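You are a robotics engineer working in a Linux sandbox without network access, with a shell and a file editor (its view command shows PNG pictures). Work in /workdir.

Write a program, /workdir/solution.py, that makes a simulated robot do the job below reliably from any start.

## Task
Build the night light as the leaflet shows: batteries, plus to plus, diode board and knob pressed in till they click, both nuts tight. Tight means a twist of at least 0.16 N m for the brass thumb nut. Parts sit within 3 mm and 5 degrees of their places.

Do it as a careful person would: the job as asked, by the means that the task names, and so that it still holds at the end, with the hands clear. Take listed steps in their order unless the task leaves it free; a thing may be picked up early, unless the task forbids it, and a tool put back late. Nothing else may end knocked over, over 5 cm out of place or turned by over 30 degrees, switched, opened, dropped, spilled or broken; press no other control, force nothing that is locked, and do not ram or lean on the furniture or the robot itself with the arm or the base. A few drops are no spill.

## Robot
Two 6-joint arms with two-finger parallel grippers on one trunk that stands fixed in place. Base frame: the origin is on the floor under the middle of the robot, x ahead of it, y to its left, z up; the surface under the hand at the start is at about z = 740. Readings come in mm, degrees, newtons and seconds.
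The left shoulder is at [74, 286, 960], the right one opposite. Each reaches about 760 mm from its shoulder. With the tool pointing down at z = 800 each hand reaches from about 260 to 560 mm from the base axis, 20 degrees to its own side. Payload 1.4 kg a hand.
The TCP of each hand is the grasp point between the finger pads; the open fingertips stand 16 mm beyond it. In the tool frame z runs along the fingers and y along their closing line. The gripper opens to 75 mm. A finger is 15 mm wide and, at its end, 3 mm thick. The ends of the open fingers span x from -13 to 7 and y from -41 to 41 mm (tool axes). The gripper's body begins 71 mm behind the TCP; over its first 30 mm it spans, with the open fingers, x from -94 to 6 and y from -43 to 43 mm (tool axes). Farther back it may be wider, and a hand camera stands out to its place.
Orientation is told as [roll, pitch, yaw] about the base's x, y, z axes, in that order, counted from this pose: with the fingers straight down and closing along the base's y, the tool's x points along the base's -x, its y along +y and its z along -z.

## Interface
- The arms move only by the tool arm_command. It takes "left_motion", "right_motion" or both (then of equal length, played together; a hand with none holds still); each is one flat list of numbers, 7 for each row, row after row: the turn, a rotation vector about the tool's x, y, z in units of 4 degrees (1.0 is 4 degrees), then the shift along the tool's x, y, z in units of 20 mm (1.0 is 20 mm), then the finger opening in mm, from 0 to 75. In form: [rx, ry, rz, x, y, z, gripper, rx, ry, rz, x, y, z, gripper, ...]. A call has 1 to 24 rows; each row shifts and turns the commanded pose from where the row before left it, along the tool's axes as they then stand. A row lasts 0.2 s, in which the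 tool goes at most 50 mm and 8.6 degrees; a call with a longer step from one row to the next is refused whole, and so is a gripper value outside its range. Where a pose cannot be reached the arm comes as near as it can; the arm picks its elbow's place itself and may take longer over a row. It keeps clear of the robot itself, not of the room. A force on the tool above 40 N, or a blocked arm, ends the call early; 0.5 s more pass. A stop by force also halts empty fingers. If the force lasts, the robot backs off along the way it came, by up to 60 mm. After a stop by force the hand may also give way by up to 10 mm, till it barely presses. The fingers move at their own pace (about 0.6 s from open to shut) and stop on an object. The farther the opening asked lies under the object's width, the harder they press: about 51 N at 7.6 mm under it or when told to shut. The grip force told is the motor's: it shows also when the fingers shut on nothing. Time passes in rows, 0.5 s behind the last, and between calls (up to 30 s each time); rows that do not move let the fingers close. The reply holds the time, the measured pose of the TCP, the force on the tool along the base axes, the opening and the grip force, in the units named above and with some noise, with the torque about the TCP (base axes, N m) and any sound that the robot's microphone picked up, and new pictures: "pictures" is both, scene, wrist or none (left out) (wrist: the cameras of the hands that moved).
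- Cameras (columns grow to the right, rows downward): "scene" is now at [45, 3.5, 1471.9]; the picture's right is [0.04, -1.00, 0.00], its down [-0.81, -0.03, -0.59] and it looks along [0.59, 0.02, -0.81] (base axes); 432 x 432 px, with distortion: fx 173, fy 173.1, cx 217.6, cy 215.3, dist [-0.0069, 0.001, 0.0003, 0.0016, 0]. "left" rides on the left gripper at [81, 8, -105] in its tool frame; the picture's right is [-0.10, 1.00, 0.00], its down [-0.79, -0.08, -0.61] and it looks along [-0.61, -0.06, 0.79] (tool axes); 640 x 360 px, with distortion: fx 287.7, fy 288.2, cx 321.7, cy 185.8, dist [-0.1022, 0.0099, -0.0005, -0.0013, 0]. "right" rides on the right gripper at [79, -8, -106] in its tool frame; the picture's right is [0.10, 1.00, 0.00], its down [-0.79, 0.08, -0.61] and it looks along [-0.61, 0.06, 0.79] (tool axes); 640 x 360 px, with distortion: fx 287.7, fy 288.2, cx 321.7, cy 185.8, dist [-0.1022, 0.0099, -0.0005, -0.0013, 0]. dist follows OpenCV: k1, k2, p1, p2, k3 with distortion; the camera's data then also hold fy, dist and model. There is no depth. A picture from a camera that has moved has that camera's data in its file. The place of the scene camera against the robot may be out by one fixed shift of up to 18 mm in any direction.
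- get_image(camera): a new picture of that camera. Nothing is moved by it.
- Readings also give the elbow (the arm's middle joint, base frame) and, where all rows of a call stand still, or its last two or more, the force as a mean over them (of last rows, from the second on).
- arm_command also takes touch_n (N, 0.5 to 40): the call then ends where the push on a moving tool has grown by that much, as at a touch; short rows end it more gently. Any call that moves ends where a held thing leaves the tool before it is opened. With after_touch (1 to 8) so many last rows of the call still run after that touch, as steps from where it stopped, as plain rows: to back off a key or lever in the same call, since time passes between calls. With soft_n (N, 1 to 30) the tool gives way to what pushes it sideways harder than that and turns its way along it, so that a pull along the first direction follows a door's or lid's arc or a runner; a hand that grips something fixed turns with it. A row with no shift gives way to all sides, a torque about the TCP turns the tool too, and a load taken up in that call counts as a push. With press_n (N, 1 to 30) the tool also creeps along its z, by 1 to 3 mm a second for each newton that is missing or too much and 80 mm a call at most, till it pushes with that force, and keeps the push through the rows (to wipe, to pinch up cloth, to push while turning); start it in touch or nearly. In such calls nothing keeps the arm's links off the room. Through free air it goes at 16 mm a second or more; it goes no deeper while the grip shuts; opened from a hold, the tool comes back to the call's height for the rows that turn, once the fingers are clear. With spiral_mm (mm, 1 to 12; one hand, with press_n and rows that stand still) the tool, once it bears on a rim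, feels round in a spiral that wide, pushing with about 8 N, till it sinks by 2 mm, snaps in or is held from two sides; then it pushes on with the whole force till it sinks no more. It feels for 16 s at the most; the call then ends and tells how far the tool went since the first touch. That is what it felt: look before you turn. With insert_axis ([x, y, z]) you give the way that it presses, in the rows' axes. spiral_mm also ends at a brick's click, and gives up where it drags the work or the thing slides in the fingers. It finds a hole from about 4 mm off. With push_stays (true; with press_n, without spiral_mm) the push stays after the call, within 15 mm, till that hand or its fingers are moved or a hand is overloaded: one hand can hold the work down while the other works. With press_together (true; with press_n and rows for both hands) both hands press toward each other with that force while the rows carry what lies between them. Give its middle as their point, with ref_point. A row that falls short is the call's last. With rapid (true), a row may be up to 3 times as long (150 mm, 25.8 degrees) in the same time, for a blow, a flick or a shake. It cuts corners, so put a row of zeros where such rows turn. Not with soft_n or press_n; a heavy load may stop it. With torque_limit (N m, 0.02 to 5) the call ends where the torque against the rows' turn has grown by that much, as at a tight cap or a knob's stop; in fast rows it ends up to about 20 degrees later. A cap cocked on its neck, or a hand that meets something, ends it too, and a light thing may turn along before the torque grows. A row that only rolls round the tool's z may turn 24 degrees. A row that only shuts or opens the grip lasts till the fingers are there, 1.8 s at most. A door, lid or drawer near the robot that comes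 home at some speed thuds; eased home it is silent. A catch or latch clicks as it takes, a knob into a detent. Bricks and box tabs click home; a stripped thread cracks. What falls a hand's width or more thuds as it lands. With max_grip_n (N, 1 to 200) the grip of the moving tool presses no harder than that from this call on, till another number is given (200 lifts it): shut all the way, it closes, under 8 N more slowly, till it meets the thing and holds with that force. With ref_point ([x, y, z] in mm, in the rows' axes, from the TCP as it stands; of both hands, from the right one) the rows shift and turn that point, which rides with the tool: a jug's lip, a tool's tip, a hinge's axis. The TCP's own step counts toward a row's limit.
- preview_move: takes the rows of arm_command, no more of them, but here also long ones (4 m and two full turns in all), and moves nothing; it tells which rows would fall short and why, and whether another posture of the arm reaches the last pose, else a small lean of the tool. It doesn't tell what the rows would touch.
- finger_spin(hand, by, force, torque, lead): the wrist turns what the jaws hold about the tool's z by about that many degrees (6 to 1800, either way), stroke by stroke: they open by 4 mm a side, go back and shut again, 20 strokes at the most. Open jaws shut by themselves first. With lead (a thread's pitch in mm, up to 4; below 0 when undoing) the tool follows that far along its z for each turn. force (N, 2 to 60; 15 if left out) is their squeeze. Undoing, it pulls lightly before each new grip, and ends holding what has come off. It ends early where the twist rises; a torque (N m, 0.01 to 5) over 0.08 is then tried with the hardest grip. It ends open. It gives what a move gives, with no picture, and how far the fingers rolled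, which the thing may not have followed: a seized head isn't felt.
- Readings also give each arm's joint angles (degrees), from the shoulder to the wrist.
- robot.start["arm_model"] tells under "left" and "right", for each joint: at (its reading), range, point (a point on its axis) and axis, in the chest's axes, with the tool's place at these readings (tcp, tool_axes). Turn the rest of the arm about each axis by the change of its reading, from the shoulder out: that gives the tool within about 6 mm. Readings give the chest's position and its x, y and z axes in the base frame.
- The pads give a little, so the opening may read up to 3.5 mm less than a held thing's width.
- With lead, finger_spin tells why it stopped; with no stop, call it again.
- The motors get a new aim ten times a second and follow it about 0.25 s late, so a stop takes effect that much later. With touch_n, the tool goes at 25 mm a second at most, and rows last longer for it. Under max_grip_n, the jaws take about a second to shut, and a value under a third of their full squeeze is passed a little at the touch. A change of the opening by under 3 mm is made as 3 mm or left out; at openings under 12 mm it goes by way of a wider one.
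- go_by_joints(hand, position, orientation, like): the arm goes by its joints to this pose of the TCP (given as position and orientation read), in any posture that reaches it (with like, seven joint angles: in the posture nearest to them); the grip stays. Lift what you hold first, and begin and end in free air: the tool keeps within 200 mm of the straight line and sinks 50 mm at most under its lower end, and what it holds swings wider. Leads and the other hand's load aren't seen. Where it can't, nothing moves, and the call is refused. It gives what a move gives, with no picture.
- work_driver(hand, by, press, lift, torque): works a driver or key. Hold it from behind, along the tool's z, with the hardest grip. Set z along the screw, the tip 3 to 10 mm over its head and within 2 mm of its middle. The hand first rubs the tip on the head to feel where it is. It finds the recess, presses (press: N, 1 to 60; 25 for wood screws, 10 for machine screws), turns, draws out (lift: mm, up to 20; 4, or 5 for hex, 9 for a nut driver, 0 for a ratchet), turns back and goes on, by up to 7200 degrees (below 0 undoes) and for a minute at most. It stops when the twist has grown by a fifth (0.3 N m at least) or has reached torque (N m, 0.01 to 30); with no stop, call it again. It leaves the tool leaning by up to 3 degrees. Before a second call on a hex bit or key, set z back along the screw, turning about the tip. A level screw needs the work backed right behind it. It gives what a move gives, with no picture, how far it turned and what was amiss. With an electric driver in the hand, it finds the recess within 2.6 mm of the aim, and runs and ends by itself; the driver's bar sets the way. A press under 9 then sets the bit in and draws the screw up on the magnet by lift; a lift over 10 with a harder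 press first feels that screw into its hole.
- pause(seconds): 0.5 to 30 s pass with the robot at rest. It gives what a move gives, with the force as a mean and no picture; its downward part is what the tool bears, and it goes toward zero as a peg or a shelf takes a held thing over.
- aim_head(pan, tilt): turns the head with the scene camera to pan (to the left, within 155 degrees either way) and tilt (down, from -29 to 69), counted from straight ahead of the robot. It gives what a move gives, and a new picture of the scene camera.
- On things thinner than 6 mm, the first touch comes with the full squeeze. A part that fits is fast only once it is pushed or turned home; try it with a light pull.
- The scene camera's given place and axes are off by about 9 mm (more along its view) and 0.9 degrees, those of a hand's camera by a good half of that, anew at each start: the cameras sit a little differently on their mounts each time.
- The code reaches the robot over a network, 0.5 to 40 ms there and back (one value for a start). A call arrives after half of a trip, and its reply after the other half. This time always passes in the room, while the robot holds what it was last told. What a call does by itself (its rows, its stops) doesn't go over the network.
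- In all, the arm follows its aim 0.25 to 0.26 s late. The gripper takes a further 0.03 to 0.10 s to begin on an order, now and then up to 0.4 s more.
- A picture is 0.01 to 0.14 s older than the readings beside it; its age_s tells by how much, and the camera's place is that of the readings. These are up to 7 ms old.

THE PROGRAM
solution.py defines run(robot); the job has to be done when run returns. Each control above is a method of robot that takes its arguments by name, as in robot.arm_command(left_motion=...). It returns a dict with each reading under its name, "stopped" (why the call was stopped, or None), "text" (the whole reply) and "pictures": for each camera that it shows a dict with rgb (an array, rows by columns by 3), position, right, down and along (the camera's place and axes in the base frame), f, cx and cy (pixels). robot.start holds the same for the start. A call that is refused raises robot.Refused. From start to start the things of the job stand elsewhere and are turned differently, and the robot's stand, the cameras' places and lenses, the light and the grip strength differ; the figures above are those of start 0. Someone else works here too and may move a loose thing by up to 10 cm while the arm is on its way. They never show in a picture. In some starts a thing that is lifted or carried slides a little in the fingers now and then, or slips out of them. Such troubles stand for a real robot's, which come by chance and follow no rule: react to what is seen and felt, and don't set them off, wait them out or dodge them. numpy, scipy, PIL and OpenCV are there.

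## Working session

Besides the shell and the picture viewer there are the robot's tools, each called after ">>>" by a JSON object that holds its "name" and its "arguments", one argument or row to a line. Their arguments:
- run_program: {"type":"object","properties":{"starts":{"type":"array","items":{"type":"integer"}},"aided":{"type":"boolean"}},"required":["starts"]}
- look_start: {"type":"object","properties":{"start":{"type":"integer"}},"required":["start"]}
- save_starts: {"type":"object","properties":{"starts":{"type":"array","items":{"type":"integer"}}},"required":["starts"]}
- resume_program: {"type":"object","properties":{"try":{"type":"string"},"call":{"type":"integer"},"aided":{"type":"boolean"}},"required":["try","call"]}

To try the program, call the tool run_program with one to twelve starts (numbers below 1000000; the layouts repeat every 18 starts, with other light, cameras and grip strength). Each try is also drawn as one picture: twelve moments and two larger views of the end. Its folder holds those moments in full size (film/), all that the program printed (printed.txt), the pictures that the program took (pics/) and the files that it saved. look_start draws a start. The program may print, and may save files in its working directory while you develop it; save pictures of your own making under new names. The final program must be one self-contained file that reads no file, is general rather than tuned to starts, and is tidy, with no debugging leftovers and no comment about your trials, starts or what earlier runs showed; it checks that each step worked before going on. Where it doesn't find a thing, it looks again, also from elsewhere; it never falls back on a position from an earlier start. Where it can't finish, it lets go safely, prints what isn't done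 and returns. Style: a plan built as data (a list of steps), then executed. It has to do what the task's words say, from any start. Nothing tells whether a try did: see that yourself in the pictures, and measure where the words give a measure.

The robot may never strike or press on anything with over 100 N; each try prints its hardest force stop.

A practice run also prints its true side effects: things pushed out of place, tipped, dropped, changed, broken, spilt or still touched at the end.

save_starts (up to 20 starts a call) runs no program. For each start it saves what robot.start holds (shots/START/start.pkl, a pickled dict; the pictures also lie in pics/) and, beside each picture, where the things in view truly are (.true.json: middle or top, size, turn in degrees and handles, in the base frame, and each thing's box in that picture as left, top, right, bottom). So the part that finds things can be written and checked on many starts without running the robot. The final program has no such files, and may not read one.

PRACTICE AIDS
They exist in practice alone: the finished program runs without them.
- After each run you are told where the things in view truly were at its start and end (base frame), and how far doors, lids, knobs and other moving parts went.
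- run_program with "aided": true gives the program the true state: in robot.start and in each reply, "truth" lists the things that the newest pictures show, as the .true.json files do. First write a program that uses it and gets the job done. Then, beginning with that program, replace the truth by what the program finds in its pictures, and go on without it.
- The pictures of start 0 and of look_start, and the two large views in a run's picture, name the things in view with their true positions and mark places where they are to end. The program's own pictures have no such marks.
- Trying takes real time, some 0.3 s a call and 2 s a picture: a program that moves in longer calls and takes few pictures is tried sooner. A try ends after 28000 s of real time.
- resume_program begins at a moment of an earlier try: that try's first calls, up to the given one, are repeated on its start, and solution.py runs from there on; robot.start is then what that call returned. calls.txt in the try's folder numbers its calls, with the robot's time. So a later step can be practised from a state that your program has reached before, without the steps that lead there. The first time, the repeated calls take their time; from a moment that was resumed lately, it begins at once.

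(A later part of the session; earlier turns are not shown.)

```bash
cd /workdir; cat src/m9_plan.py
```

```text
# ----------------------------------------------------------------- seating

THREAD, TIGHT = 6.5, 0.22
AIMS = np.array([(0, 0), (0, 0), (1, 0), (-1, 0), (0, 1), (0, -1), (2, 0), (-2, 0), (0, 0)])


class Seat:
    """Where a part belongs on the base.

    It may be turned by any of the turns. It meets its guides at the given points of its own, drop
    millimetres above its place, and canted so that one end leads. It is on them once it has sunk by
    the catch, no more than play aside. After a miss the aim is shifted by strides along and across the base.
    """

    def __init__(self, place, turns, drop, guides, catch=3.0, play=4.0, strides=(0.8, 0.7), cant=0.0):
        self.places, self.guides = np.array([place @ rz(turn) for turn in turns]), np.array(guides, float)
        self.drop, self.catch, self.play, self.aims = drop, catch, play, AIMS * strides
        self.entries = [at(-way * cant / 5, 0, drop + self.guides[-1, 0] * cant * RAD) @ ry(way * cant) for way in (1, -1)]


class Landing:
    """Brings the part in a hand down to one of the places of its seat."""

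    def __init__(self, bench, arm, seat, place):
        self.bench, self.arm, self.part, self.seat, self.place = bench, arm, arm.load, seat, place
        self.entry = max(seat.entries, key=lambda entry: arm.room(bench.tool_for(arm, self.goal @ entry), 50, STEADY_ELBOW))

    @property
    def goal(self):
        return self.bench.base.pose @ self.place

    @property
    def height(self):
        return self.bench.offset(self.part, self.place)[2]

    @property
    def gap(self):
        """How far the part is above the tops of its guides."""
        return self.height - self.entry[2, 3]

    @property
    def centred(self):
        return np.linalg.norm(self.bench.offset(self.part, self.place)[:2]) < self.seat.play

    @property
    def lever(self):
        """How far the part sinks for each degree of the shoulder."""
        return RAD * (np.linalg.norm((self.part.position - shoulder(self.arm.sign))[:2]) - 20)

    def guides(self):
        return moved(self.part.pose, self.seat.guides)

    def look(self):
        """Looks again after the part has borne on the base."""
        self.bench.base.loosen(ON_TABLE * 0.3)
        self.arm.strain(0.15)
        self.bench.look_at_base(self.arm)

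    def land(self, finish):
        """Sets the part onto its guides, aiming anew till finish has got it home from there."""
        bench, arm = self.bench, self.arm
        bench.travel(arm, bench.tool_for(arm, self.goal @ self.entry, 18), picture=True)
        bench.look_at_base(arm)
        arm.heard, failures = "", 0
        for count, aim in enumerate(self.seat.aims):
            if count % 3 == 1 and self.part.kind not in LAYERS:
                with contextlib.suppress(Trouble):
                    bench.look_from_side(arm)
            self.hover(aim)
            self.sink()
            note("    landed", aim, bench.offset(self.part, self.place), self.gap, truth(bench, arm, self.part))  # dbg
            if "snap" in arm.heard or self.gap < -self.seat.catch and self.centred:
                if finish():
                    return
                failures += 1
            arm.glide(shifted(arm.pose, UP * max(9, 8 - self.gap)), step=5, learn=False)
            if failures == 3:
                break
            arm.anchor()
        raise Trouble(f"the {self.part.name} does not find its way into its place")

    def hover(self, aim):
        """Holds the part where the shoulder alone would swing it onto its guides, or by the aim beside them."""
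        bench, arm, joints = self.bench, self.arm, (1, 3, 4, 5)

        def targets():
            return moved(bench.base.pose @ at(*aim) @ self.place @ self.entry, self.seat.guides)
        for count in range(4):
            for _ in range(3):
                if 2.5 < self.gap < 8 and arm.correction(self.guides(), targets(), joints)[1] < 3.5:
                    break
                touching = arm.reaching(bench.tool_for(arm, self.goal @ self.entry))
                arm.glide(arm.chain(touching - (0, 5 / self.lever, 0, 0, 0, 0))[0], step=5)
            bench.look_at_base(arm)
            if not bench.steer(arm, self.guides, targets, joints, 0.5 if count else 0.3, 5):
                break
        note("    hover", bench.offset(self.part, self.place), self.gap, arm.motors.round(), arm.droop)  # dbg

    def sink(self):
        """Lets the shoulder down till the part bears on something, and works it in if it has not sunk."""
        arm = self.arm
        sink = np.array([0, arm.friction[1] + (self.gap + max(self.seat.catch, 1) + 3) / self.lever, 0, 0, 0, 0])
        arm.play([arm.resting() + sink * share for share in (0.6, 0.75, 0.9, 1, 1)])
        note("    sunk", self.bench.offset(self.part, self.place), self.gap, arm.reply[arm.side + "_ft_force"])  # dbg
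        for count in range(3):
            if self.gap < -self.seat.catch - 0.5 or count and self.gap > -2.5:
                break
            self.rub(3, 3.0 if self.part.kind in PANES else 2.4)
            note("    rubbed", self.bench.offset(self.part, self.place), self.gap, arm.reply[arm.side + "_ft_force"])  # dbg
        self.look()

    def rub(self, force, size):
        """Bears down and works the wrist round in a spiral, out to size times its friction."""
        arm, angles = self.arm, np.arange(15) * np.pi / 3
        middle = arm.resting() + arm.bearing(arm.joints, self.guides().mean(0), -UP * force) + arm.friction * (0, 1, 0, 0, 0, 0)
        ways = np.c_[np.zeros((15, 3)), np.cos(angles), np.sin(angles), np.cos(1.5 * angles)]
        arm.play([middle, *(middle + arm.friction * ways * np.linspace(1.3, size, 15)[:, None]), middle, middle])

    def lower(self):
        """Slides the part down its guides. Tells whether it has got to its place."""
        bench, arm = self.bench, self.arm
        for count in range(5):
            if self.height < 1.5:
                break
            if count > 2:
                self.rub(6, 2)
            else:
                arm.glide(bench.tool_for(arm, self.goal, max(self.height - 22, -3)), step=4, learn=False)
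            note("    lowered", bench.offset(self.part, self.place), arm.reply[arm.side + "_ft_force"])  # dbg
        self.look()
        misses = self.guides() - moved(self.goal, self.seat.guides)
        note("    down", misses.ravel())  # dbg
        return (abs(misses) < (4.5, 4.5, 9)).all() and misses[:, 2].mean() < 4.5

    def press(self):
        """Bears down on the part with growing force. Tells whether it has clicked."""
        arm = self.arm
        for force in (4, 8, 12, 17, 22, 27, 31):
            push = arm.bearing(arm.joints, self.goal[:3, 3], -UP * force)
            end = arm.resting() + push + arm.friction * np.clip(push / 1.5, -1, 1) * (0, 1, 0, 0, 0, 0)
            with contextlib.suppress(Trouble):
                arm.play([*np.linspace(arm.command, end, 4)[1:], end])
            note("    press", force, arm.reply[arm.side + "_ft_force"], arm.pose[:3, 3], sounds(arm))  # dbg
            if "snap" in arm.heard or arm.reply["stopped"] or np.linalg.norm(arm.reply[arm.side + "_ft_force"]) > 34:
                break
        arm.play(np.linspace(arm.command, arm.resting(), 3)[1:])
        arm.strain(0.25)
        self.bench.base.loosen(ON_TABLE * 0.7)
        return "snap" in arm.heard

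    def leave(self, gap=4.0):
        """Lets go of the seated part and looks at it."""
        bench, arm, part = self.bench, self.arm, self.part
        bench.fitted.add(part)
        bench.base.kind = GROWTH.get(part.kind, bench.base.kind)
        bench.let_go(arm, self.goal, (0.4, 0.4, 0.4, 0.4, 0.3, 0.3), bench.base, gap)
        part.known = part.kind not in GROWTH
        bench.base.loosen(ON_TABLE * 0.5)
        bench.look_at_base(arm)
        seen = part.known and bench.view(arm).track(part, (4, 2, 6, 5, 8, 3), self.goal)
        note("  left", bench.offset(part, self.place), tilt_of(part.local), truth(bench, arm, part))  # dbg
        if part.kind in PANES and not (seen and self.height < 3 and tilt_of(part.local) < 5):
            bench.fitted.remove(part)
            raise Trouble(f"the {part.name} does not stand in its slot")


class Spindle:
    """One hand's strokes about a post. A nut goes down as the yaw falls."""

    def __init__(self, bench, arm, nut, seat):
        self.bench, self.arm, self.nut, self.place = bench, arm, nut, seat.places[0]
        (self.start,), (self.span,) = sweeps(arm, self.axis[None], bench.others(nut))

    @property
    def axis(self):
        return self.bench.base.pose @ self.place

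    @property
    def height(self):
        return self.bench.offset(self.nut, self.place)[2]

    @property
    def yaw(self):
        middle = self.start - self.span / 2
        return middle + wrapped(yaw_of(inverse(self.axis) @ self.arm.pose @ DOWN) - middle)

    def mount(self, height):
        """Takes the nut to be on its post, at a height over its place."""
        self.nut.put(shifted(self.axis, UP * height), np.full(6, 0.01), self.bench.base)

    def swing(self, goal, height, force, step, **options):
        """Turns the hand about the post, bearing down with a force."""
        arm, yaws = self.arm, np.linspace(self.yaw, goal, int(abs(goal - self.yaw) / step) + 2)[1:]
        tools = nut_tool(self.axis, yaws, height)
        if arm.load:
            tools = tools @ pose(moved(inverse(nut_tool(np.eye(4), 0)), (0, 0, 0)) - self.nut.local[:3, 3])
        path = arm.reaching(tools)
        arm.follow(path, np.array([arm.bearing(q, self.axis[:3, 3], -UP * force) for q in path]), False, rapid=True, **options)

    def takes_thread(self, landing):
        """Gives the held nut a first stroke, a look and a light pull. Tells whether it stays on."""
        arm = self.arm
        self.swing(self.start - self.span, THREAD - 0.5, 2.5, 12, picture=True)
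        landing.look()
        centred, before = landing.centred, arm.pose[2, 3]
        note("    turned", self.bench.offset(self.nut, self.place), self.span, truth(self.bench, arm, self.nut))  # dbg
        arm.play([arm.resting() + arm.bearing(arm.joints, self.axis[:3, 3], UP * 3.5) - arm.friction * (0, 1, 0, 0, 0, 0)] * 3)
        note("    pull", arm.pose[2, 3] - before)  # dbg
        if centred and arm.pose[2, 3] - before < 3:
            return True
        self.swing(self.start, THREAD + 10, 0, 12)
        return False

    def stroke(self, torque):
        """Goes back with open fingers, grips the nut and turns it. Tells whether the torque was reached."""
        bench, arm, height = self.bench, self.arm, self.height
        level = max(height - 3, 0)
        arm.play([arm.resting()] * 2, grip=42)
        arm.anchor()
        self.swing(self.start, level, 0, 22, picture=True)
        bench.base.loosen(ON_TABLE * 0.4)
        bench.look_at_base(arm)
        for _ in range(2):
            tool = nut_tool(self.axis, self.yaw, level)
            if (abs(tool - arm.pose)[:3, 3] > (4, 4, 3)).any():
                note("    level", (arm.pose - tool)[:3, 3])  # dbg
                arm.glide(tool, learn=False)
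        arm.shut(200)
        if abs(arm.opening - 23) > 3:
            arm.set_grip(42, picture=True)
            raise Trouble("the fingers have missed the nut", None if bench.view(arm).track(self.nut, (1, 1, 2, 0, 0, 0)) else self.nut)
        before = self.yaw
        try:
            self.swing(self.start - self.span, level - 0.3, 1, 16 if height > 1 else 10, torque_limit=torque)
        except Trouble:
            if "torque" not in (arm.reply["stopped"] or ""):
                raise
        self.mount(height - (before - self.yaw) / 360)
        note(f"    stroke {before - self.yaw:.0f} h {height:.1f} {bool(arm.reply['stopped'])}", to_twist(inverse(self.axis) @ arm.pose @ DOWN)[:3], arm.reply[arm.side + "_ft_force"], arm.reply[arm.side + "_torque"], arm.opening, arm.reply[arm.side + "_grip_force"], sounds(arm))  # dbg
        return bool(arm.reply["stopped"])


# ------------------------------------------------------------------- steps

MOVING_COST = 9.0


def fetch(bench, part, seat):
    """Takes a part in a grip that serves its seat. Gives the landing that is to follow."""
    def goals():
        return bench.base.pose @ seat.places
    if part.holder in bench.arms:
        arm = part.holder
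        costs = reach_costs(arm, goals(), [arm.grasp], True, seat.drop + 18, True)[:, 0]
        if arm.grasp.exact and np.isfinite(costs.min()):
            return Landing(bench, arm, seat, seat.places[costs.argmin()])
        bench.put_aside(arm)
    move = bench.carry(part, goals, seat.drop + 18)
    return Landing(bench, move.arm, seat, seat.places[abs(goals() - move.goal).sum((1, 2)).argmin()])


def stack(bench, part, seat):
    """Lowers a part over its posts or into its slot."""
    landing = fetch(bench, part, seat)
    landing.land(landing.lower)
    landing.leave()


def click_in(bench, part, seat):
    """Presses a part into its place till it clicks."""
    landing = fetch(bench, part, seat)
    landing.land(landing.press)
    landing.leave(2 if part.kind is BATTERY else 4)


def start_nut(bench, nut, seat):
    """Sets a nut onto its post and turns it into the thread."""
    landing = fetch(bench, nut, seat)
    spindle = Spindle(bench, landing.arm, nut, seat)
    landing.place = spindle.place @ rz(yaw_of(inverse(spindle.axis) @ nut_tool(spindle.axis, spindle.start) @ nut.local))
    landing.land(lambda: spindle.takes_thread(landing))
    spindle.mount(THREAD)
    landing.arm.load = None
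    return spindle


def return_to_nut(bench, nut, seat):
    """Brings open fingers round a nut that is on its post already."""
    spindle = max((Spindle(bench, arm, nut, seat) for arm in bench.arms), key=lambda spindle: spindle.span)
    arm, height = spindle.arm, np.clip(spindle.height, 0, THREAD)
    if spindle.span < 60:
        raise Trouble("no arm can turn the nut")
    spindle.mount(height)
    bench.travel(arm, nut_tool(spindle.axis, spindle.start, height + 25), grip=42, picture=True)
    bench.look_at_base(arm)
    arm.glide(nut_tool(spindle.axis, spindle.start, height), step=6)
    return spindle


def screw_on(bench, nut, seat):
    """Turns a nut down its post till two strokes in a row have met the torque."""
    on_post = nut.holder not in bench.arms and np.linalg.norm(bench.offset(nut, seat.places[0])[:2]) < 8
    spindle = (return_to_nut if on_post else start_nut)(bench, nut, seat)
    arm, stops = spindle.arm, 0
    while stops < 2:
        if spindle.height < -4:
            raise Trouble("the nut does not get tight")
        stops = stops + 1 if spindle.stroke(TIGHT if spindle.height > -1.5 else 0.18) else 0
    arm.set_grip(42)
    if spindle.height > 3:
        raise Trouble("the nut jams on its way", nut)
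    spindle.mount(0)
    bench.fitted.add(nut)
    arm.glide(shifted(arm.pose, UP * 26), step=7, learn=False, picture=True)
    bench.look_at_base(arm)
    note("  left", truth(bench, arm, nut))  # dbg


def choose_station(bench, steps):
    """The move of the base that serves the steps ahead best, or None if it is as good where it stands."""
    stations = np.r_[bench.base.pose[None], bench.spots(bench.base)]
    standing = [pane for pane in bench.all_of(*PANES) if pane.known]
    cramped = np.maximum(30 - clearance(stations, np.array([(x, 0, 70, 75) for x in (-POST_X, 0, POST_X)]), standing, False), 0) / 15
    ahead = 0
    for step in reversed(steps):
        part = step.part(bench)
        if part.known and part in bench.loose():
            planner, places = bench.planner(part), step.seat.places[:1 if part.kind is NUT else None:3 if part.kind is KNOB else 1]
            costs = np.min([planner.estimate(stations @ place, step.seat.drop + 18) for place in places], 0)
            here = ahead + np.minimum(costs, 60) + cramped
            note(f"    station {part.name} now {costs[0]:.1f} best {costs.min():.1f}")  # dbg
            ahead = here if step is steps[0] or step.kind in PANES[1:] else np.minimum(here, here.min() + MOVING_COST + 4)
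    mover = bench.planner(bench.base)
    costs = mover.taking[:, None] + MOVING_COST + ahead[:, None]
    few = (costs + mover.reach(stations, exact=True)).min((0, 2)).argsort()[:12]
    move = mover.move(costs[:, few] + mover.placing(stations[few], 28), stations[few], True)
    note(f"  station {len(stations)} {to_twist(move.goal)} {ahead[0]:.1f} {move.cost:.1f}")  # dbg
    return move if move.cost < ahead[0] else None


def bring_base_within_reach(bench, steps):
    """Moves the base if that pays, unless the next part is in a hand or lies on it."""
    laden = heights(steps[0].part(bench).position[None], [bench.base])[0] > TABLE_Z
    move = None if laden or any(arm.load for arm in bench.arms) else choose_station(bench, steps)
    if move:
        note(f"  base: {move.arm.side} cost {move.grasp.cost:.1f} final True")  # dbg
        bench.take(bench.base, move)
        bench.lay_down(move.arm, move.goal)
        bench.tried[bench.base].pop()


# -------------------------------------------------------------------- plan

class Step(NamedTuple):
    text: str
    action: Callable
    kind: Kind
    number: int
    seat: Seat

    def part(self, bench):
        return bench.all_of(self.kind)[self.number]


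def seat_of_battery(y):
    return Seat(at(CLIP_X, y, CLIP_FLOOR + 7), (0,), 10.3, [(-25, 0, -7), (25, 0, -7)], 1)


def seat_of_layer(count, turns, top=POST_TOP):
    return Seat(at(z=DECK + count * LAYER), turns, top - DECK - count * LAYER, [(-POST_X, 0, 0), (POST_X, 0, 0)], top - POST_TOP + 3)


def seat_of_nut(x):
    return Seat(at(x, 0, DECK + 3 * LAYER), range(0, 360, 30), POST_TOP - DECK - 3 * LAYER, [(0, 0, 0)], -2, 1.8)


def seat_of_pane(y):
    return Seat(at(SLOT_X, y, DECK + 3 * LAYER - 18), (0,), 18, [(-39, 0, 0), (39, 0, 0)], 7.5, strides=(1.5, 0.6), cant=4)


PLAN = [
    Step("first battery, plus to plus", click_in, BATTERY, 0, seat_of_battery(CLIP_Y)),
    Step("second battery, plus to plus", click_in, BATTERY, 1, seat_of_battery(-CLIP_Y)),
    Step("diode board", click_in, DIODE, 0, Seat(at(SLOT_X, 0, DECK), (0, 180), 8.5, [(-35, 0, 0), (35, 0, 0)], 2)),
    Step("walnut frame", stack, WALNUT_FRAME, 0, seat_of_layer(0, (0, 180))),
    Step("white frame", stack, WHITE_FRAME, 0, seat_of_layer(1, (0, 180))),
    Step("top plate", stack, TOP, 0, seat_of_layer(2, (0,), SHAFT_TOP)),
    Step("first nut", screw_on, NUT, 0, seat_of_nut(POST_X)),
    Step("second nut", screw_on, NUT, 1, seat_of_nut(-POST_X)),
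    Step("knob", click_in, KNOB, 0, Seat(at(SHAFT_X, 0, 45.5), range(0, 360, 30), 9.5, [(0, 0, 0)])),
    Step("orange pane", stack, ORANGE_PANE, 0, seat_of_pane(-SLOT_PITCH)),
    Step("green pane", stack, GREEN_PANE, 0, seat_of_pane(0)),
    Step("blue pane", stack, BLUE_PANE, 0, seat_of_pane(SLOT_PITCH)),
]
TRIES, TIME_LIMIT = 9, 3000


def recover(bench, trouble, thorough):
    """Gets the hands clear after a mishap, and finds again what may have moved."""
    for arm in bench.arms:
        bench.free(arm)
    lost = getattr(trouble, "lost", None)
    if lost:
        lost.forget()
    for arm in bench.arms:
        if arm.load and arm.load.kind not in PANES and (lost is not bench.base or thorough):
            bench.locate([bench.base])
            bench.put_aside(arm)
    if thorough:
        for thing in bench.loose():
            thing.forget()
        bench.locate(bench.loose())


def execute(bench, steps):
    """Does the first of the steps, trying anew after mishaps. Tells whether it is done."""
    step, trouble, missing = steps[0], None, False
    part = step.part(bench)
    for count in range(TRIES):
        if count and max(arm.reply["time_s"] for arm in bench.arms) > TIME_LIMIT:
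            break
        try:
            note(f"== {step.text} try {count} call {bench.robot.n} t {max(arm.reply['time_s'] for arm in bench.arms):.0f}")  # dbg
            snapshot(bench, len(steps))  # dbg
            if trouble:
                recover(bench, trouble, thorough=missing or count % 3 == 0)
            if part in bench.fitted:
                return True
            if bench.table is None:
                bench.locate(bench.loose())
            bench.locate([bench.base, bench.board, part])
            missed_before, missing = missing, not (bench.base.known and part.known)
            if missing and missed_before:
                break
            if missing:
                raise Trouble(f"the {part.name if bench.base.known else 'base'} is nowhere to be seen")
            bench.measure_table()
            if step.kind not in PANES[1:]:
                bring_base_within_reach(bench, steps)
            step.action(bench, part, step.seat)
            return True
        except (Trouble, bench.robot.Refused) as mishap:
            trouble = mishap
            print(f"{step.text}: {trouble}")
            note(f"TROUBLE call {bench.robot.n}: {trouble}")  # dbg
    return part in bench.fitted


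def withdraw(bench):
    """Lays down whatever is still held and takes the hands away."""
    for arm in bench.arms:
        for action in (bench.free, bench.put_aside, bench.park):
            with contextlib.suppress(Trouble, bench.robot.Refused):
                if arm.load if action == bench.put_aside else not arm.parked:
                    action(arm)


def run(robot):
    bench, steps = Bench(robot), list(PLAN)
    while steps and execute(bench, steps):
        steps.pop(0)
    withdraw(bench)
    print("Not done: " + "; ".join(step.text for step in steps) if steps else "The night light is built.")
```

```bash
cd /workdir; cat src/m4_belief.py src/z_debug.py
```

```text
# ------------------------------------------------------------------ belief

class Belief:
    """Error-state Kalman filter. Its members own a slice of the state each."""

    SIZE = 200

    def __init__(self):
        self.P = np.zeros((self.SIZE, self.SIZE))
        self.members, self.used = [], 0

    def enrol(self, member, count):
        self.members.append(member)
        self.used += count
        return slice(self.used - count, self.used)

    def reset(self, slot, covariance):
        self.P[slot, :] = self.P[:, slot] = 0
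        self.P[slot, slot] = covariance

    @contextlib.contextmanager
    def supposing(self):
        """Whatever is learnt within this context is forgotten after it."""
        saved = [(owner, {name: value.copy() if isinstance(value, np.ndarray) else value for name, value in vars(owner).items()})
                 for owner in (self, *self.members)]
        yield
        for owner, state in saved:
            vars(owner).update(state)

    def absorb(self, linearise, information, gradient):
        """Takes in a quadratic cost on a deviation; linearise() gives the deviation and its Jacobian."""
        total = np.zeros(self.SIZE)
        for _ in range(3):
            deviation, A = linearise()
            gain = self.P @ A.T @ np.linalg.inv(np.eye(len(A)) + information @ A @ self.P @ A.T)
            step = -gain @ (gradient + information @ (deviation - A @ total)) - total
            total += step
            for member in self.members:
                member.correct(step[member.slot])
        self.P -= gain @ information @ A @ self.P
        self.P = (self.P + self.P.T) / 2


class Thing:
    """A thing whose pose is known relative to its holder: an arm, another thing or the room."""

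    def __init__(self, belief, kind):
        self.belief, self.kind, self.name = belief, kind, kind.name
        self.holder, self.local, self.known = None, np.eye(4), False
        self.slot = belief.enrol(self, 6)

    @property
    def pose(self):
        return self.local if self.holder is None else self.holder.pose @ self.local

    @property
    def position(self):
        return self.pose[:3, 3]

    def correct(self, step):
        self.local = self.local @ from_twist(step)

    def twists(self):
        """How the state's errors move the thing in the room."""
        out = np.zeros((6, Belief.SIZE)) if self.holder is None else self.holder.twists()
        out[:, self.slot] += adjoint(self.pose)
        return out

    def noise(self, sigma, frame):
        A = adjoint(inverse(self.pose) @ (pose(self.position) if frame is None else frame)) * sigma
        if self.kind.spins is not None:
            A[3 + self.kind.spins] = 0
        return A @ A.T

    def put(self, T, sigma, holder=None, frame=None):
        """Sets the pose, with errors sigma in the given frame (the room's axes by default)."""
        self.holder, self.known = holder, True
        self.local = T if holder is None else inverse(holder.pose) @ T
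        self.belief.reset(self.slot, self.noise(sigma, frame))

    def forget(self):
        """Leaves the pose as a mere hint of where to look."""
        self.local, self.holder, self.known = self.pose, None, False

    def loosen(self, sigma, frame=None):
        self.belief.P[self.slot, self.slot] += self.noise(sigma, frame)


def camera_pose(picture):
    left, _, right = np.linalg.svd(np.array([picture[k] for k in ("right", "down", "along")]).T)
    T = pose(picture["position"])
    T[:3, :3] = left @ right
    return T


class ArmModel:
    """Where an arm's tool and camera truly are, given the motors' readings."""

    OFFSET, SAG, MOUNT, LENS, SLACK, STANCE = (slice(a, b) for a, b in itertools.pairwise((0, 6, 10, 16, 19, 25, 31)))
    SIGMA = np.array([0.5, 0.25, 0.2, 2.7, 1.8, 2.7, 0.03, 0.06, 0.25, 0.3, 3, 3, 6, 0.5, 0.4, 0.4, 0.4, 1.5, 1.5])
    SLACK_SIGMA = np.array([0.13, 0.08, 0.1, 0.13, 0.13, 0.13])
    BACKLASH = np.array([0.17, 0.07, 0.05, 0.11, 0.12, 0.11])

    def __init__(self, belief, side, reply, picture):
        self.belief, self.side, self.sign = belief, side, 1 if side == "left" else -1
        self.slot, self.errors = belief.enrol(self, 31), np.zeros(31)
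        self.errors[self.SAG] = 0.05, 0.1, 0.8, 0.5
        # However far the joints are off, the tool's place reads about right in the middle of the arm's range.
        self.middle = at(400, 300 * self.sign, 850)
        home = joints_for(self.sign, self.middle @ DOWN)
        tool, points, axes = chain(self.sign, home)
        self.errors[self.STANCE] = *(tool - chain(self.sign, home + self.bias(home))[0])[:3, 3], 0, -0.55, 0
        spread = np.eye(31)
        spread[self.STANCE][:3, self.OFFSET] = -RAD * np.cross(axes, tool[:3, 3] - points).T
        spread *= np.r_[self.SIGMA, self.SLACK_SIGMA, 1.5, 1.5, 1.5, 0.2, 0.3, 0]
        belief.reset(self.slot, spread @ spread.T)
        self.mount = inverse(read_pose(reply, side)) @ camera_pose(picture)
        self.motors = read_motors(reply, side, self.sign)
        self.lag, self.opening = np.zeros(6), reply[side + "_opening"]

    def correct(self, step):
        self.errors += step

    def bias(self, motors):
        """True joint angles less the motors' angles, apart from the backlash."""
        out = self.errors[self.OFFSET] + self.errors[self.SLACK]
        out[1:5] += self.errors[self.SAG] * weight_torques(self.sign, motors)
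        return out

    @property
    def stance(self):
        """How the whole arm is displaced."""
        return self.middle @ from_twist(self.errors[self.STANCE]) @ inverse(self.middle)

    def chain(self, joints):
        """The tool's pose and the joints' points and axes, for true joint angles."""
        (tool, points, axes), T = chain(self.sign, joints), self.stance
        return T @ tool, moved(T, points), axes @ T[:3, :3].T

    def joints_for(self, T):
        """True joint angles for tool poses."""
        return joints_for(self.sign, inverse(self.stance) @ T)

    @property
    def joints(self):
        return self.motors + self.bias(self.motors) - self.BACKLASH * self.lag

    @property
    def pose(self):
        return self.chain(self.joints)[0]

    @property
    def eye(self):
        """The camera's pose in the tool's frame."""
        return self.mount @ from_twist(self.errors[self.MOUNT])

    @property
    def camera(self):
        return self.pose @ self.eye

    @property
    def lens(self):
        return self.errors[self.LENS]

    def twists(self):
        _, points, axes = self.chain(self.joints)
        screws = np.c_[RAD * np.cross(points, axes), axes].T
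        out = np.zeros((6, Belief.SIZE))
        own = out[:, self.slot]
        own[:, self.OFFSET] = own[:, self.SLACK] = screws
        own[:, self.SAG] = screws[:, 1:5] * weight_torques(self.sign, self.motors)
        own[:, self.STANCE] = adjoint(self.middle)
        return out

    def camera_twists(self):
        """How the state's errors move the camera and change its lens."""
        out = np.r_[self.twists(), np.zeros((3, Belief.SIZE))]
        own = out[:, self.slot]
        own[:6, self.MOUNT] = adjoint(self.camera)
        own[6:, self.LENS] = np.eye(3)
        return out

    def strain(self, degrees):
        """Allows for the arm having been bent by a load."""
        index = np.arange(Belief.SIZE)[self.slot][self.SLACK]
        self.belief.P[index, index] += degrees ** 2

    def take_reading(self, reply, command=None):
        """Follows the motors; the play in a joint is partly drawn anew when it moves."""
        motors = read_motors(reply, self.side, self.sign)
        travel = abs(motors - self.motors)
        self.lag = np.clip(self.lag + np.where(travel > 0.08, motors - self.motors, 0) / 0.2, -1, 1)
        if command is not None:
            self.lag = np.where(travel > 1, np.clip((command - motors) * 2, -1, 1), self.lag)
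        keep = np.exp(-travel.max() / 25) * np.where(travel > 0.08, 0.9, 0.99)
        index = np.arange(Belief.SIZE)[self.slot][self.SLACK]
        self.errors[self.SLACK] *= keep
        P = self.belief.P
        P[index, :] *= keep[:, None]
        P[:, index] *= keep
        P[index, index] += (1 - keep ** 2) * self.SLACK_SIGMA ** 2
        self.motors, self.opening = motors, reply[self.side + "_opening"]


# ------------------------------------------------------------------ vision

def sample(image, pixels, how=cv2.INTER_LINEAR):
    pixels = np.asarray(pixels, np.float32)
    flat = pixels.reshape(-1, pixels.shape[-2], 2)
    return cv2.remap(image, flat, None, how).reshape(pixels.shape[:-1] + image.shape[2:])


def hidden(points, eye, T, solids, margin=-0.4):
    """Which points lie behind boxes, given in the frame T, as seen from the eye."""
    back = inverse(T)
    start = moved(back, points)[:, None]
    ray = moved(back, eye) - start
    ray = np.where(abs(ray) < 1e-9, 1e-9, ray)
    a, b = (solids[:, 0] - margin - start) / ray, (solids[:, 1] + margin - start) / ray
    enter, leave = np.minimum(a, b).max(2), np.maximum(a, b).min(2)
    return ((enter < leave) & (leave > 0.02) & (enter < 1)).any(1)


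class Hand:
    """An arm's hand, as a thing of exactly known pose."""

    name, known, holder = "hand", True, None

    def __init__(self, arm):
        edges = finger_edges(arm.opening)
        self.kind = Kind(self.name, [lambda eye: edges], hand_solids(arm.opening))
        self.arm, self.twists = arm, arm.twists

    @property
    def pose(self):
        return self.arm.pose


class View:
    """One picture. It is valid until its camera moves."""

    def __init__(self, source, picture, things):
        self.source, self.picture, self.things = source, picture, things
        self.rgb = picture["rgb"]
        self.smooth = cv2.GaussianBlur(self.rgb.astype(np.float32), (0, 0), 0.8)
        self.slopes = [cv2.Sobel(self.smooth, cv2.CV_32F, dx, 1 - dx, scale=1 / 8) for dx in (1, 0)]
        self.draw_mask()

    def draw_mask(self):
        """Marks the pixels that show the room rather than the gripper."""
        self.free = np.ones(self.rgb.shape[:2], np.uint8)
        if isinstance(self.source, ArmModel):
            body = np.array([(x, y, -56) for x in (-98, 7) for y in (-50, 0, 50)] + [(7, -50, -70), (7, 50, -70)])
            for corners in [body] + [c for way in (1, -1) for c in finger_corners(self.source.opening, way)]:
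                pixels = self.project(moved(inverse(self.source.eye), corners))
                cv2.fillConvexPoly(self.free, cv2.convexHull(pixels.round().astype(np.int32)), 0)
            self.free[-60:] = 0
            self.free = cv2.erode(self.free, np.ones((9, 9)))

    def project(self, points, lens_change=0):
        """Pixels of points in the camera's frame."""
        zoom, right, down = self.source.lens + lens_change
        p = self.picture
        k1, k2, p1, p2, k3 = p["dist"]
        depth = np.maximum(points[..., 2], 0.45 * np.hypot(points[..., 0], points[..., 1]) + 1)
        x, y = points[..., 0] / depth, points[..., 1] / depth
        r = x * x + y * y
        bend = 1 + r * (k1 + r * (k2 + r * k3))
        return np.stack([p["f"] * (1 + zoom / 100) * (x * bend + 2 * p1 * x * y + p2 * (r + 2 * x * x)) + p["cx"] + right,
                         p["fy"] * (1 + zoom / 100) * (y * bend + 2 * p2 * x * y + p1 * (r + 2 * y * y)) + p["cy"] + down], -1)

    def pixels(self, points):
        return self.project(moved(inverse(self.source.camera), points))

    def shows(self, pixels, margin=4):
        return ((pixels > margin) & (pixels < np.array(self.free.shape[::-1]) - 1 - margin)).all(-1)

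    def open_to(self, points, but=None):
        """Which points of the room are in plain sight."""
        pixels = self.pixels(points)
        good = self.shows(pixels)
        good[good] = self.free[tuple(pixels[good].round().astype(int).T[::-1])] > 0
        eye = self.source.camera[:3, 3]
        for other in self.things:
            if other.known and other is not but and good.any():
                margin = 1.3 if other.holder is self.source else -0.4
                good[good] = ~hidden(points[good], eye, other.pose, other.kind.solids, margin)
        return good

    def visible_edges(self, thing, relative):
        eye = inverse(relative)[:3, 3]
        edges = thing.kind.edges(eye)
        if not isinstance(thing, Hand):
            edges = edges[self.open_to(moved(self.source.camera @ relative, edges[:, :3]), but=thing)]
            if thing.kind.boxy:
                edges = edges[~hidden(edges[:, :3], eye, np.eye(4), thing.kind.solids)]
        return edges

    def prominence(self, thing):
        """How much of a thing shows, and from how near."""
        relative = inverse(self.source.camera) @ thing.pose
        return len(self.visible_edges(thing, relative)) / np.linalg.norm(relative[:3, 3])

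    def outline(self, edges, relative, lens_change):
        """Pixels of edge samples and their outward normals in the picture."""
        here, ahead, outside = (self.project(moved(relative, edges[:, :3] + 0.05 * step), lens_change)
                                for step in (0, edges[:, 3:6], edges[:, 6:9]))
        normals = unit((ahead - here)[:, ::-1] * (1, -1))
        return here, normals * np.where((normals * (outside - here)).sum(1) < 0, -1, 1)[:, None]

    def contrast(self, pixels, normals, colours, how=cv2.INTER_LINEAR):
        """How steeply the colours fall off along the normals."""
        return -sum((sample(slope, pixels, how) * colours).sum(-1) * normals[..., k] for k, slope in enumerate(self.slopes))

    def slide(self, pixels, normals, colours, reach, swing):
        """Shifts and turns an outline in the picture to where it meets the most contrast."""
        pick = slice(None, None, 1 + len(pixels) // 120)
        centre = pixels.mean(0)
        radius = np.linalg.norm(pixels - centre, axis=1).max()
        steps = np.arange(-int(reach / 2), int(reach / 2) + 1) * 2.0
        shifts = np.stack(np.meshgrid(steps, steps), -1).reshape(-1, 1, 2)
        best, count = (-np.inf, pixels), min(6, int(swing * RAD * radius / 3))
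        for angle in np.arange(-count, count + 1) * swing / max(count, 1):
            placed = (pixels - centre) @ rz(angle)[:2, :2].T + centre
            score = np.clip(self.contrast(placed[pick] + shifts, normals[pick], colours[pick]), -3, 7).mean(1)
            score -= 0.3 * ((shifts ** 2).sum((1, 2)) / reach ** 2 + (angle / swing) ** 2)
            if score.max() > best[0]:
                best = score.max(), placed + shifts[score.argmax()]
        return best[1]

    def snap(self, pixels, normals, colours, reach):
        """The nearest strong edge along each normal, and its strength."""
        offsets = np.arange(-reach - 0.5, reach + 0.6, 0.5)
        slope = self.contrast(pixels[:, None] + normals[:, None] * offsets[:, None],
                              normals[:, None], colours[:, None], cv2.INTER_CUBIC)
        before, mid, after = slope[:, :-2], slope[:, 1:-1], slope[:, 2:]
        peaks = np.where((mid >= before) & (mid > after), mid, 0) * np.exp(-0.5 * (offsets[1:-1] / reach) ** 2)
        k = np.arange(len(pixels)), peaks.argmax(1)
        offset = offsets[1:-1][k[1]] + 0.25 * (before[k] - after[k]) / np.minimum(before[k] - 2 * mid[k] + after[k], -1e-6)
        return pixels + normals * np.clip(offset, -reach - 1, reach + 1)[:, None], peaks[k]

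    def relation(self, thing):
        """The thing's pose in the camera, and how the state's errors change it and the lens."""
        A = self.source.camera_twists()
        A[:6] = adjoint(inverse(thing.pose)) @ (thing.twists() - A[:6])
        return inverse(self.source.camera) @ thing.pose, A

    def fit(self, thing):
        """Fits a thing's edges near where it is believed to be; None if too little of it shows."""
        start, A = self.relation(thing)
        prior = 2 * A @ self.source.belief.P @ A.T
        edges = self.visible_edges(thing, start)
        if len(edges) < 14:
            return None

        def distances(change, points, targets, normals):
            def across(c):
                return ((self.project(moved(start @ from_twist(c), points), c[6:]) - targets) * normals).sum(1)
            errors = across(change)
            return errors, np.array([(across(change + 1e-3 * e) - errors) / 1e-3 for e in np.eye(9)]).T

        change = np.zeros(9)
        pixels, normals = self.outline(edges, start, 0)
        J = distances(change, edges[:, :3], pixels, normals)[1]
        spread = 2.2 * np.sqrt(((J @ prior) * J).sum(1).max())
        reaches = [r for r in (7, 4.5) if r < spread] + [3, 2]
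        if spread > 6:
            reaches.insert(0, None)
        for reach in reaches:
            relative = start @ from_twist(change)
            edges = self.visible_edges(thing, relative)
            if len(edges) < 14:
                return None
            pixels, normals = self.outline(edges, relative, change[6:])
            if reach is None:
                swing = min(12.0, 2 * np.sqrt(np.diag(prior)[3:6].max())) + 0.1
                targets, trust = self.slide(pixels, normals, edges[:, 9:], min(spread, 50), swing), np.ones(len(edges))
            else:
                targets, strength = self.snap(pixels, normals, edges[:, 9:], reach)
                trust = np.where(strength > 1.5, np.minimum(strength / 6, 1), 0)
            scale, bloat = 0.15 * (reach or 40) + 0.1, 0.0
            for _ in range(3):
                errors, J = distances(change, edges[:, :3], targets, normals)
                weights = trust / (1 + ((errors - bloat) / scale) ** 2) / (0.3 ** 2 * max(1, len(edges) / 40))
                # Blur moves all edges in or out by a common amount, which is left open.
                common = weights / (weights.sum() + 0.35 ** -2)
                weighted = J * weights[:, None] - np.outer(weights, common @ J)
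                information, gradient = J.T @ weighted, errors @ weighted
                step = -prior @ np.linalg.solve(np.eye(9) + information @ prior, gradient - information @ change) - change
                change, gradient, errors = change + step, gradient + information @ step, errors + J @ step
                bloat = common @ errors
        matched = (trust > 0) & (abs(errors - bloat) < 0.8)
        # The model's size and squareness are only so good, which matters for small things.
        blur = 0.4 / np.linalg.norm(edges[:, :3] - edges[:, :3].mean(0), axis=1).max()
        depth = np.r_[inverse(relative)[:3, 3] * blur, np.zeros(6)]
        flaws = np.outer(depth, depth) + np.diag(np.r_[[0.08] * 3, [0.3 * blur / RAD] * 3, 0, 0, 0] ** 2)
        soften = np.linalg.inv(np.eye(9) + information @ flaws)
        return Fit(start @ from_twist(change), self.source.lens + change[6:], soften @ information, soften @ gradient,
                   matched.mean(), matched.sum(), np.sqrt(max(-change @ gradient, 0)))

    def track(self, thing, slip=None, frame=None, least=0.55, only_slips=False):
        """Corrects the belief by this picture. True if the thing is there, False if not, None if out of sight.

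        Where that explains the picture better, the thing is taken to have slipped, by about slip in the frame.
        If nothing else explains it, the arm is taken to have bent as well.
        """
        belief, best = self.source.belief, None
        before, seen = belief.P.copy(), None
        for scale, bend in ((0, 0),) if slip is None else ((0, 0), (0.25, 0), (1, 0), (0.25, 0.2), (1, 0.4)):
            if bend and best and best[0].share >= least:
                break
            if scale:
                thing.loosen(np.multiply(slip, scale), frame)
                self.source.strain(bend)
            found = self.fit(thing)
            if found:
                seen = False
                if found.surprise < 5 and (not best or found.beats(best[0])):
                    best = found, scale, belief.P.copy()
            belief.P[:] = before
            if best and best[0].share > 0.94:
                break
        note(f"    [{CALLS[0]}{self.source.side[0]}] {thing.name} {bool(best and best[0].share >= least) or seen}", best and f"{best[0].share:.2f}/{best[0].count}/{best[0].surprise:.1f} slip {best[1]}", "" if best or not found else f"{found.share:.2f}/{found.count}/{found.surprise:.1f}")  # dbg
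        if not best or best[0].share < least:
            return seen
        if best[1] or not only_slips:
            belief.P[:] = best[2]
            self.accept(thing, best[0])
        return True

    def accept(self, thing, found):
        def linearise():
            relative, A = self.relation(thing)
            return np.r_[to_twist(inverse(found.relative) @ relative), self.source.lens - found.lens], A
        self.source.belief.absorb(linearise, found.information, found.gradient)


class Fit:
    """The outcome of fitting an edge model: the pose in the camera and the cost around it."""

    def __init__(self, relative, lens, information, gradient, share, count, surprise):
        self.relative, self.lens, self.information, self.gradient = relative, lens, information, gradient
        self.share, self.count, self.surprise = share, count, surprise

    def beats(self, other):
        """Whether it matches clearly more edges than another fit, and leaves clearly fewer unmatched."""
        return self.count > 1.04 * other.count + 3 and 1 - self.share < 0.75 * (1 - other.share)


# ---- development only
import pickle as _pickle, traceback as _tb, re as _re, sys as _sys
np.set_printoptions(precision=2, suppress=True, linewidth=200)
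CALLS = [0]
_notes = open('notes.txt', 'w')
def note(*a): print(*a, file=_notes, flush=True)
_FULL = {'base': 'night light base', 'white frame': 'white acrylic frame', 'top plate': 'slotted top plate', 'knob': 'dimmer knob', 'battery': 'blue battery', 'nut': 'brass thumb nut', 'orange pane': 'orange acrylic pane', 'green pane': 'green acrylic pane', 'blue pane': 'blue acrylic pane'}
def truth(b, a, part):
    if not b.robot.truth: return ''
    if not a.reply.get('pictures'): a.play([a.command], picture=True)
    T = b.robot.truth
    c = [t for t in T if t['name'] == _FULL.get(part.name, part.name)]; B = b.robot.true_base
    if not c or B is None: return ''
    t = min(c, key=lambda t: np.linalg.norm(np.array(t['centre']) - part.position))
    return f"TRUE {moved(inverse(at(*B['centre'][:2], 743, B['yaw'])), t['centre'])} yaw {wrapped(t['yaw'] - B['yaw'])} tilt {t['tilt']} base {B['centre']} {B['yaw']}"
def sounds(a): return [l for l in a.reply['text'].split('\n') if not _re.match(r'(left|right|time|chest|head)', l)]
SNAPS = {}
def snapshot(b, left):
    who = [None, *b.arms, *b.things]; ix = lambda x: [i for i, w in enumerate(who) if w is x][0]
    arms = [{k: (ix(v) if k == 'load' else v and dict(vars(v)) if k == 'grasp' else {a: c for a, c in v.items() if a != 'pictures'} if k == 'reply' else v) for k, v in vars(a).items() if k not in ('robot', 'belief')} for a in b.arms]
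    SNAPS[b.robot.n] = _pickle.dumps(dict(P=b.belief.P, arms=arms, left=left, table=b.table, drawn=b.drawn, fitted=[ix(t) for t in b.fitted], homes={ix(t): T for t, T in getattr(b, 'homes', {}).items()},
        stage=STAGES.index(b.base.kind), things=[(ix(t.holder), t.local, t.known) for t in b.things]))
def restore(robot, start, blob):
    S = _pickle.loads(blob); own, robot.start = robot.start, start; b = Bench(robot); robot.start = own; who = [None, *b.arms, *b.things]
    b.belief.P[:] = S['P']; b.table = S['table']; b.drawn = S.get('drawn', b.drawn); b.fitted = {who[i] for i in S['fitted']}; b.homes = {who[i]: T for i, T in S['homes'].items()}; b.base.kind = STAGES[S['stage']]
    for a, d in zip(b.arms, S['arms']):
        vars(a).update(d); a.load = who[d['load']]
        if d['grasp']: a.grasp = Grasp.__new__(Grasp); vars(a.grasp).update(d['grasp'])
    for t, (h, T, k) in zip(b.things, S['things']): t.holder, t.local, t.known = who[h], T, k
    for t in b.all_of(*PANES):
        if t.holder is None and t.known: t.put(t.pose, IN_SLOT, b.board)
    if b.table: b.measure_table()
    return b, S['left']
def unpack(r): return dict(r, pictures={k: dict(p, rgb=cv2.imdecode(np.frombuffer(p['rgb'], np.uint8), 1)) for k, p in r['pictures'].items()})
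class Recorder:
    def __init__(s, robot):
        s._r, s.start, s.Refused, s.log, s.truth, s.n, s.first, s.true_base = robot, robot.start, robot.Refused, [], [], 0, 0, None
        s._note('start', {}, robot.start)
    def _note(s, name, kw, r):
        c = {k: v for k, v in r.items() if k != 'pictures'}
        c['pictures'] = {k: dict(p, rgb=cv2.imencode('.png', p['rgb'], [cv2.IMWRITE_PNG_COMPRESSION, 1])[1].tobytes()) for k, p in (r.get('pictures') or {}).items()}
        s.log.append((name, kw, c)); s.n = CALLS[0] = len(s.log) - 1
        if r.get('truth'):
            s.truth = r['truth']; s.true_base = ([t for t in s.truth if t['name'] == 'night light base'] or [s.true_base])[0]
    def __getattr__(s, name):
        def call(**kw):
            try: r = getattr(s._r, name)(**kw)
            except s.Refused as e:
                s.log.append((name, kw, str(e))); s.n += 1; raise
            s._note(name, kw, r)
            if r.get('time_s', 0) > CAP: raise RuntimeError('time cap')
            return r
        return call
import time as _time
_run = run
RESUME, START, CAP = None, [None], 1900
def resumed(rec):
    path, call, count = RESUME
    START[0], snaps = _pickle.load(open(path, 'rb'))
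    bench, left = restore(rec, unpack(START[0]), snaps[call]); steps = list(PLAN)[-left:]
    while steps and count and execute(bench, steps): steps.pop(0); count -= 1
    snapshot(bench, len(steps))
    if count: withdraw(bench)
def run(robot):
    rec = Recorder(robot)
    try: resumed(rec) if RESUME else _run(rec)
    except Exception: note(_tb.format_exc()); print('EXC', _tb.format_exc()[-300:])
    finally: note('cpu', _time.process_time()); _pickle.dump(rec.log, open('log.pkl', 'wb')); _pickle.dump((START[0] or rec.log[0][2], SNAPS), open('snaps.pkl', 'wb'))
```

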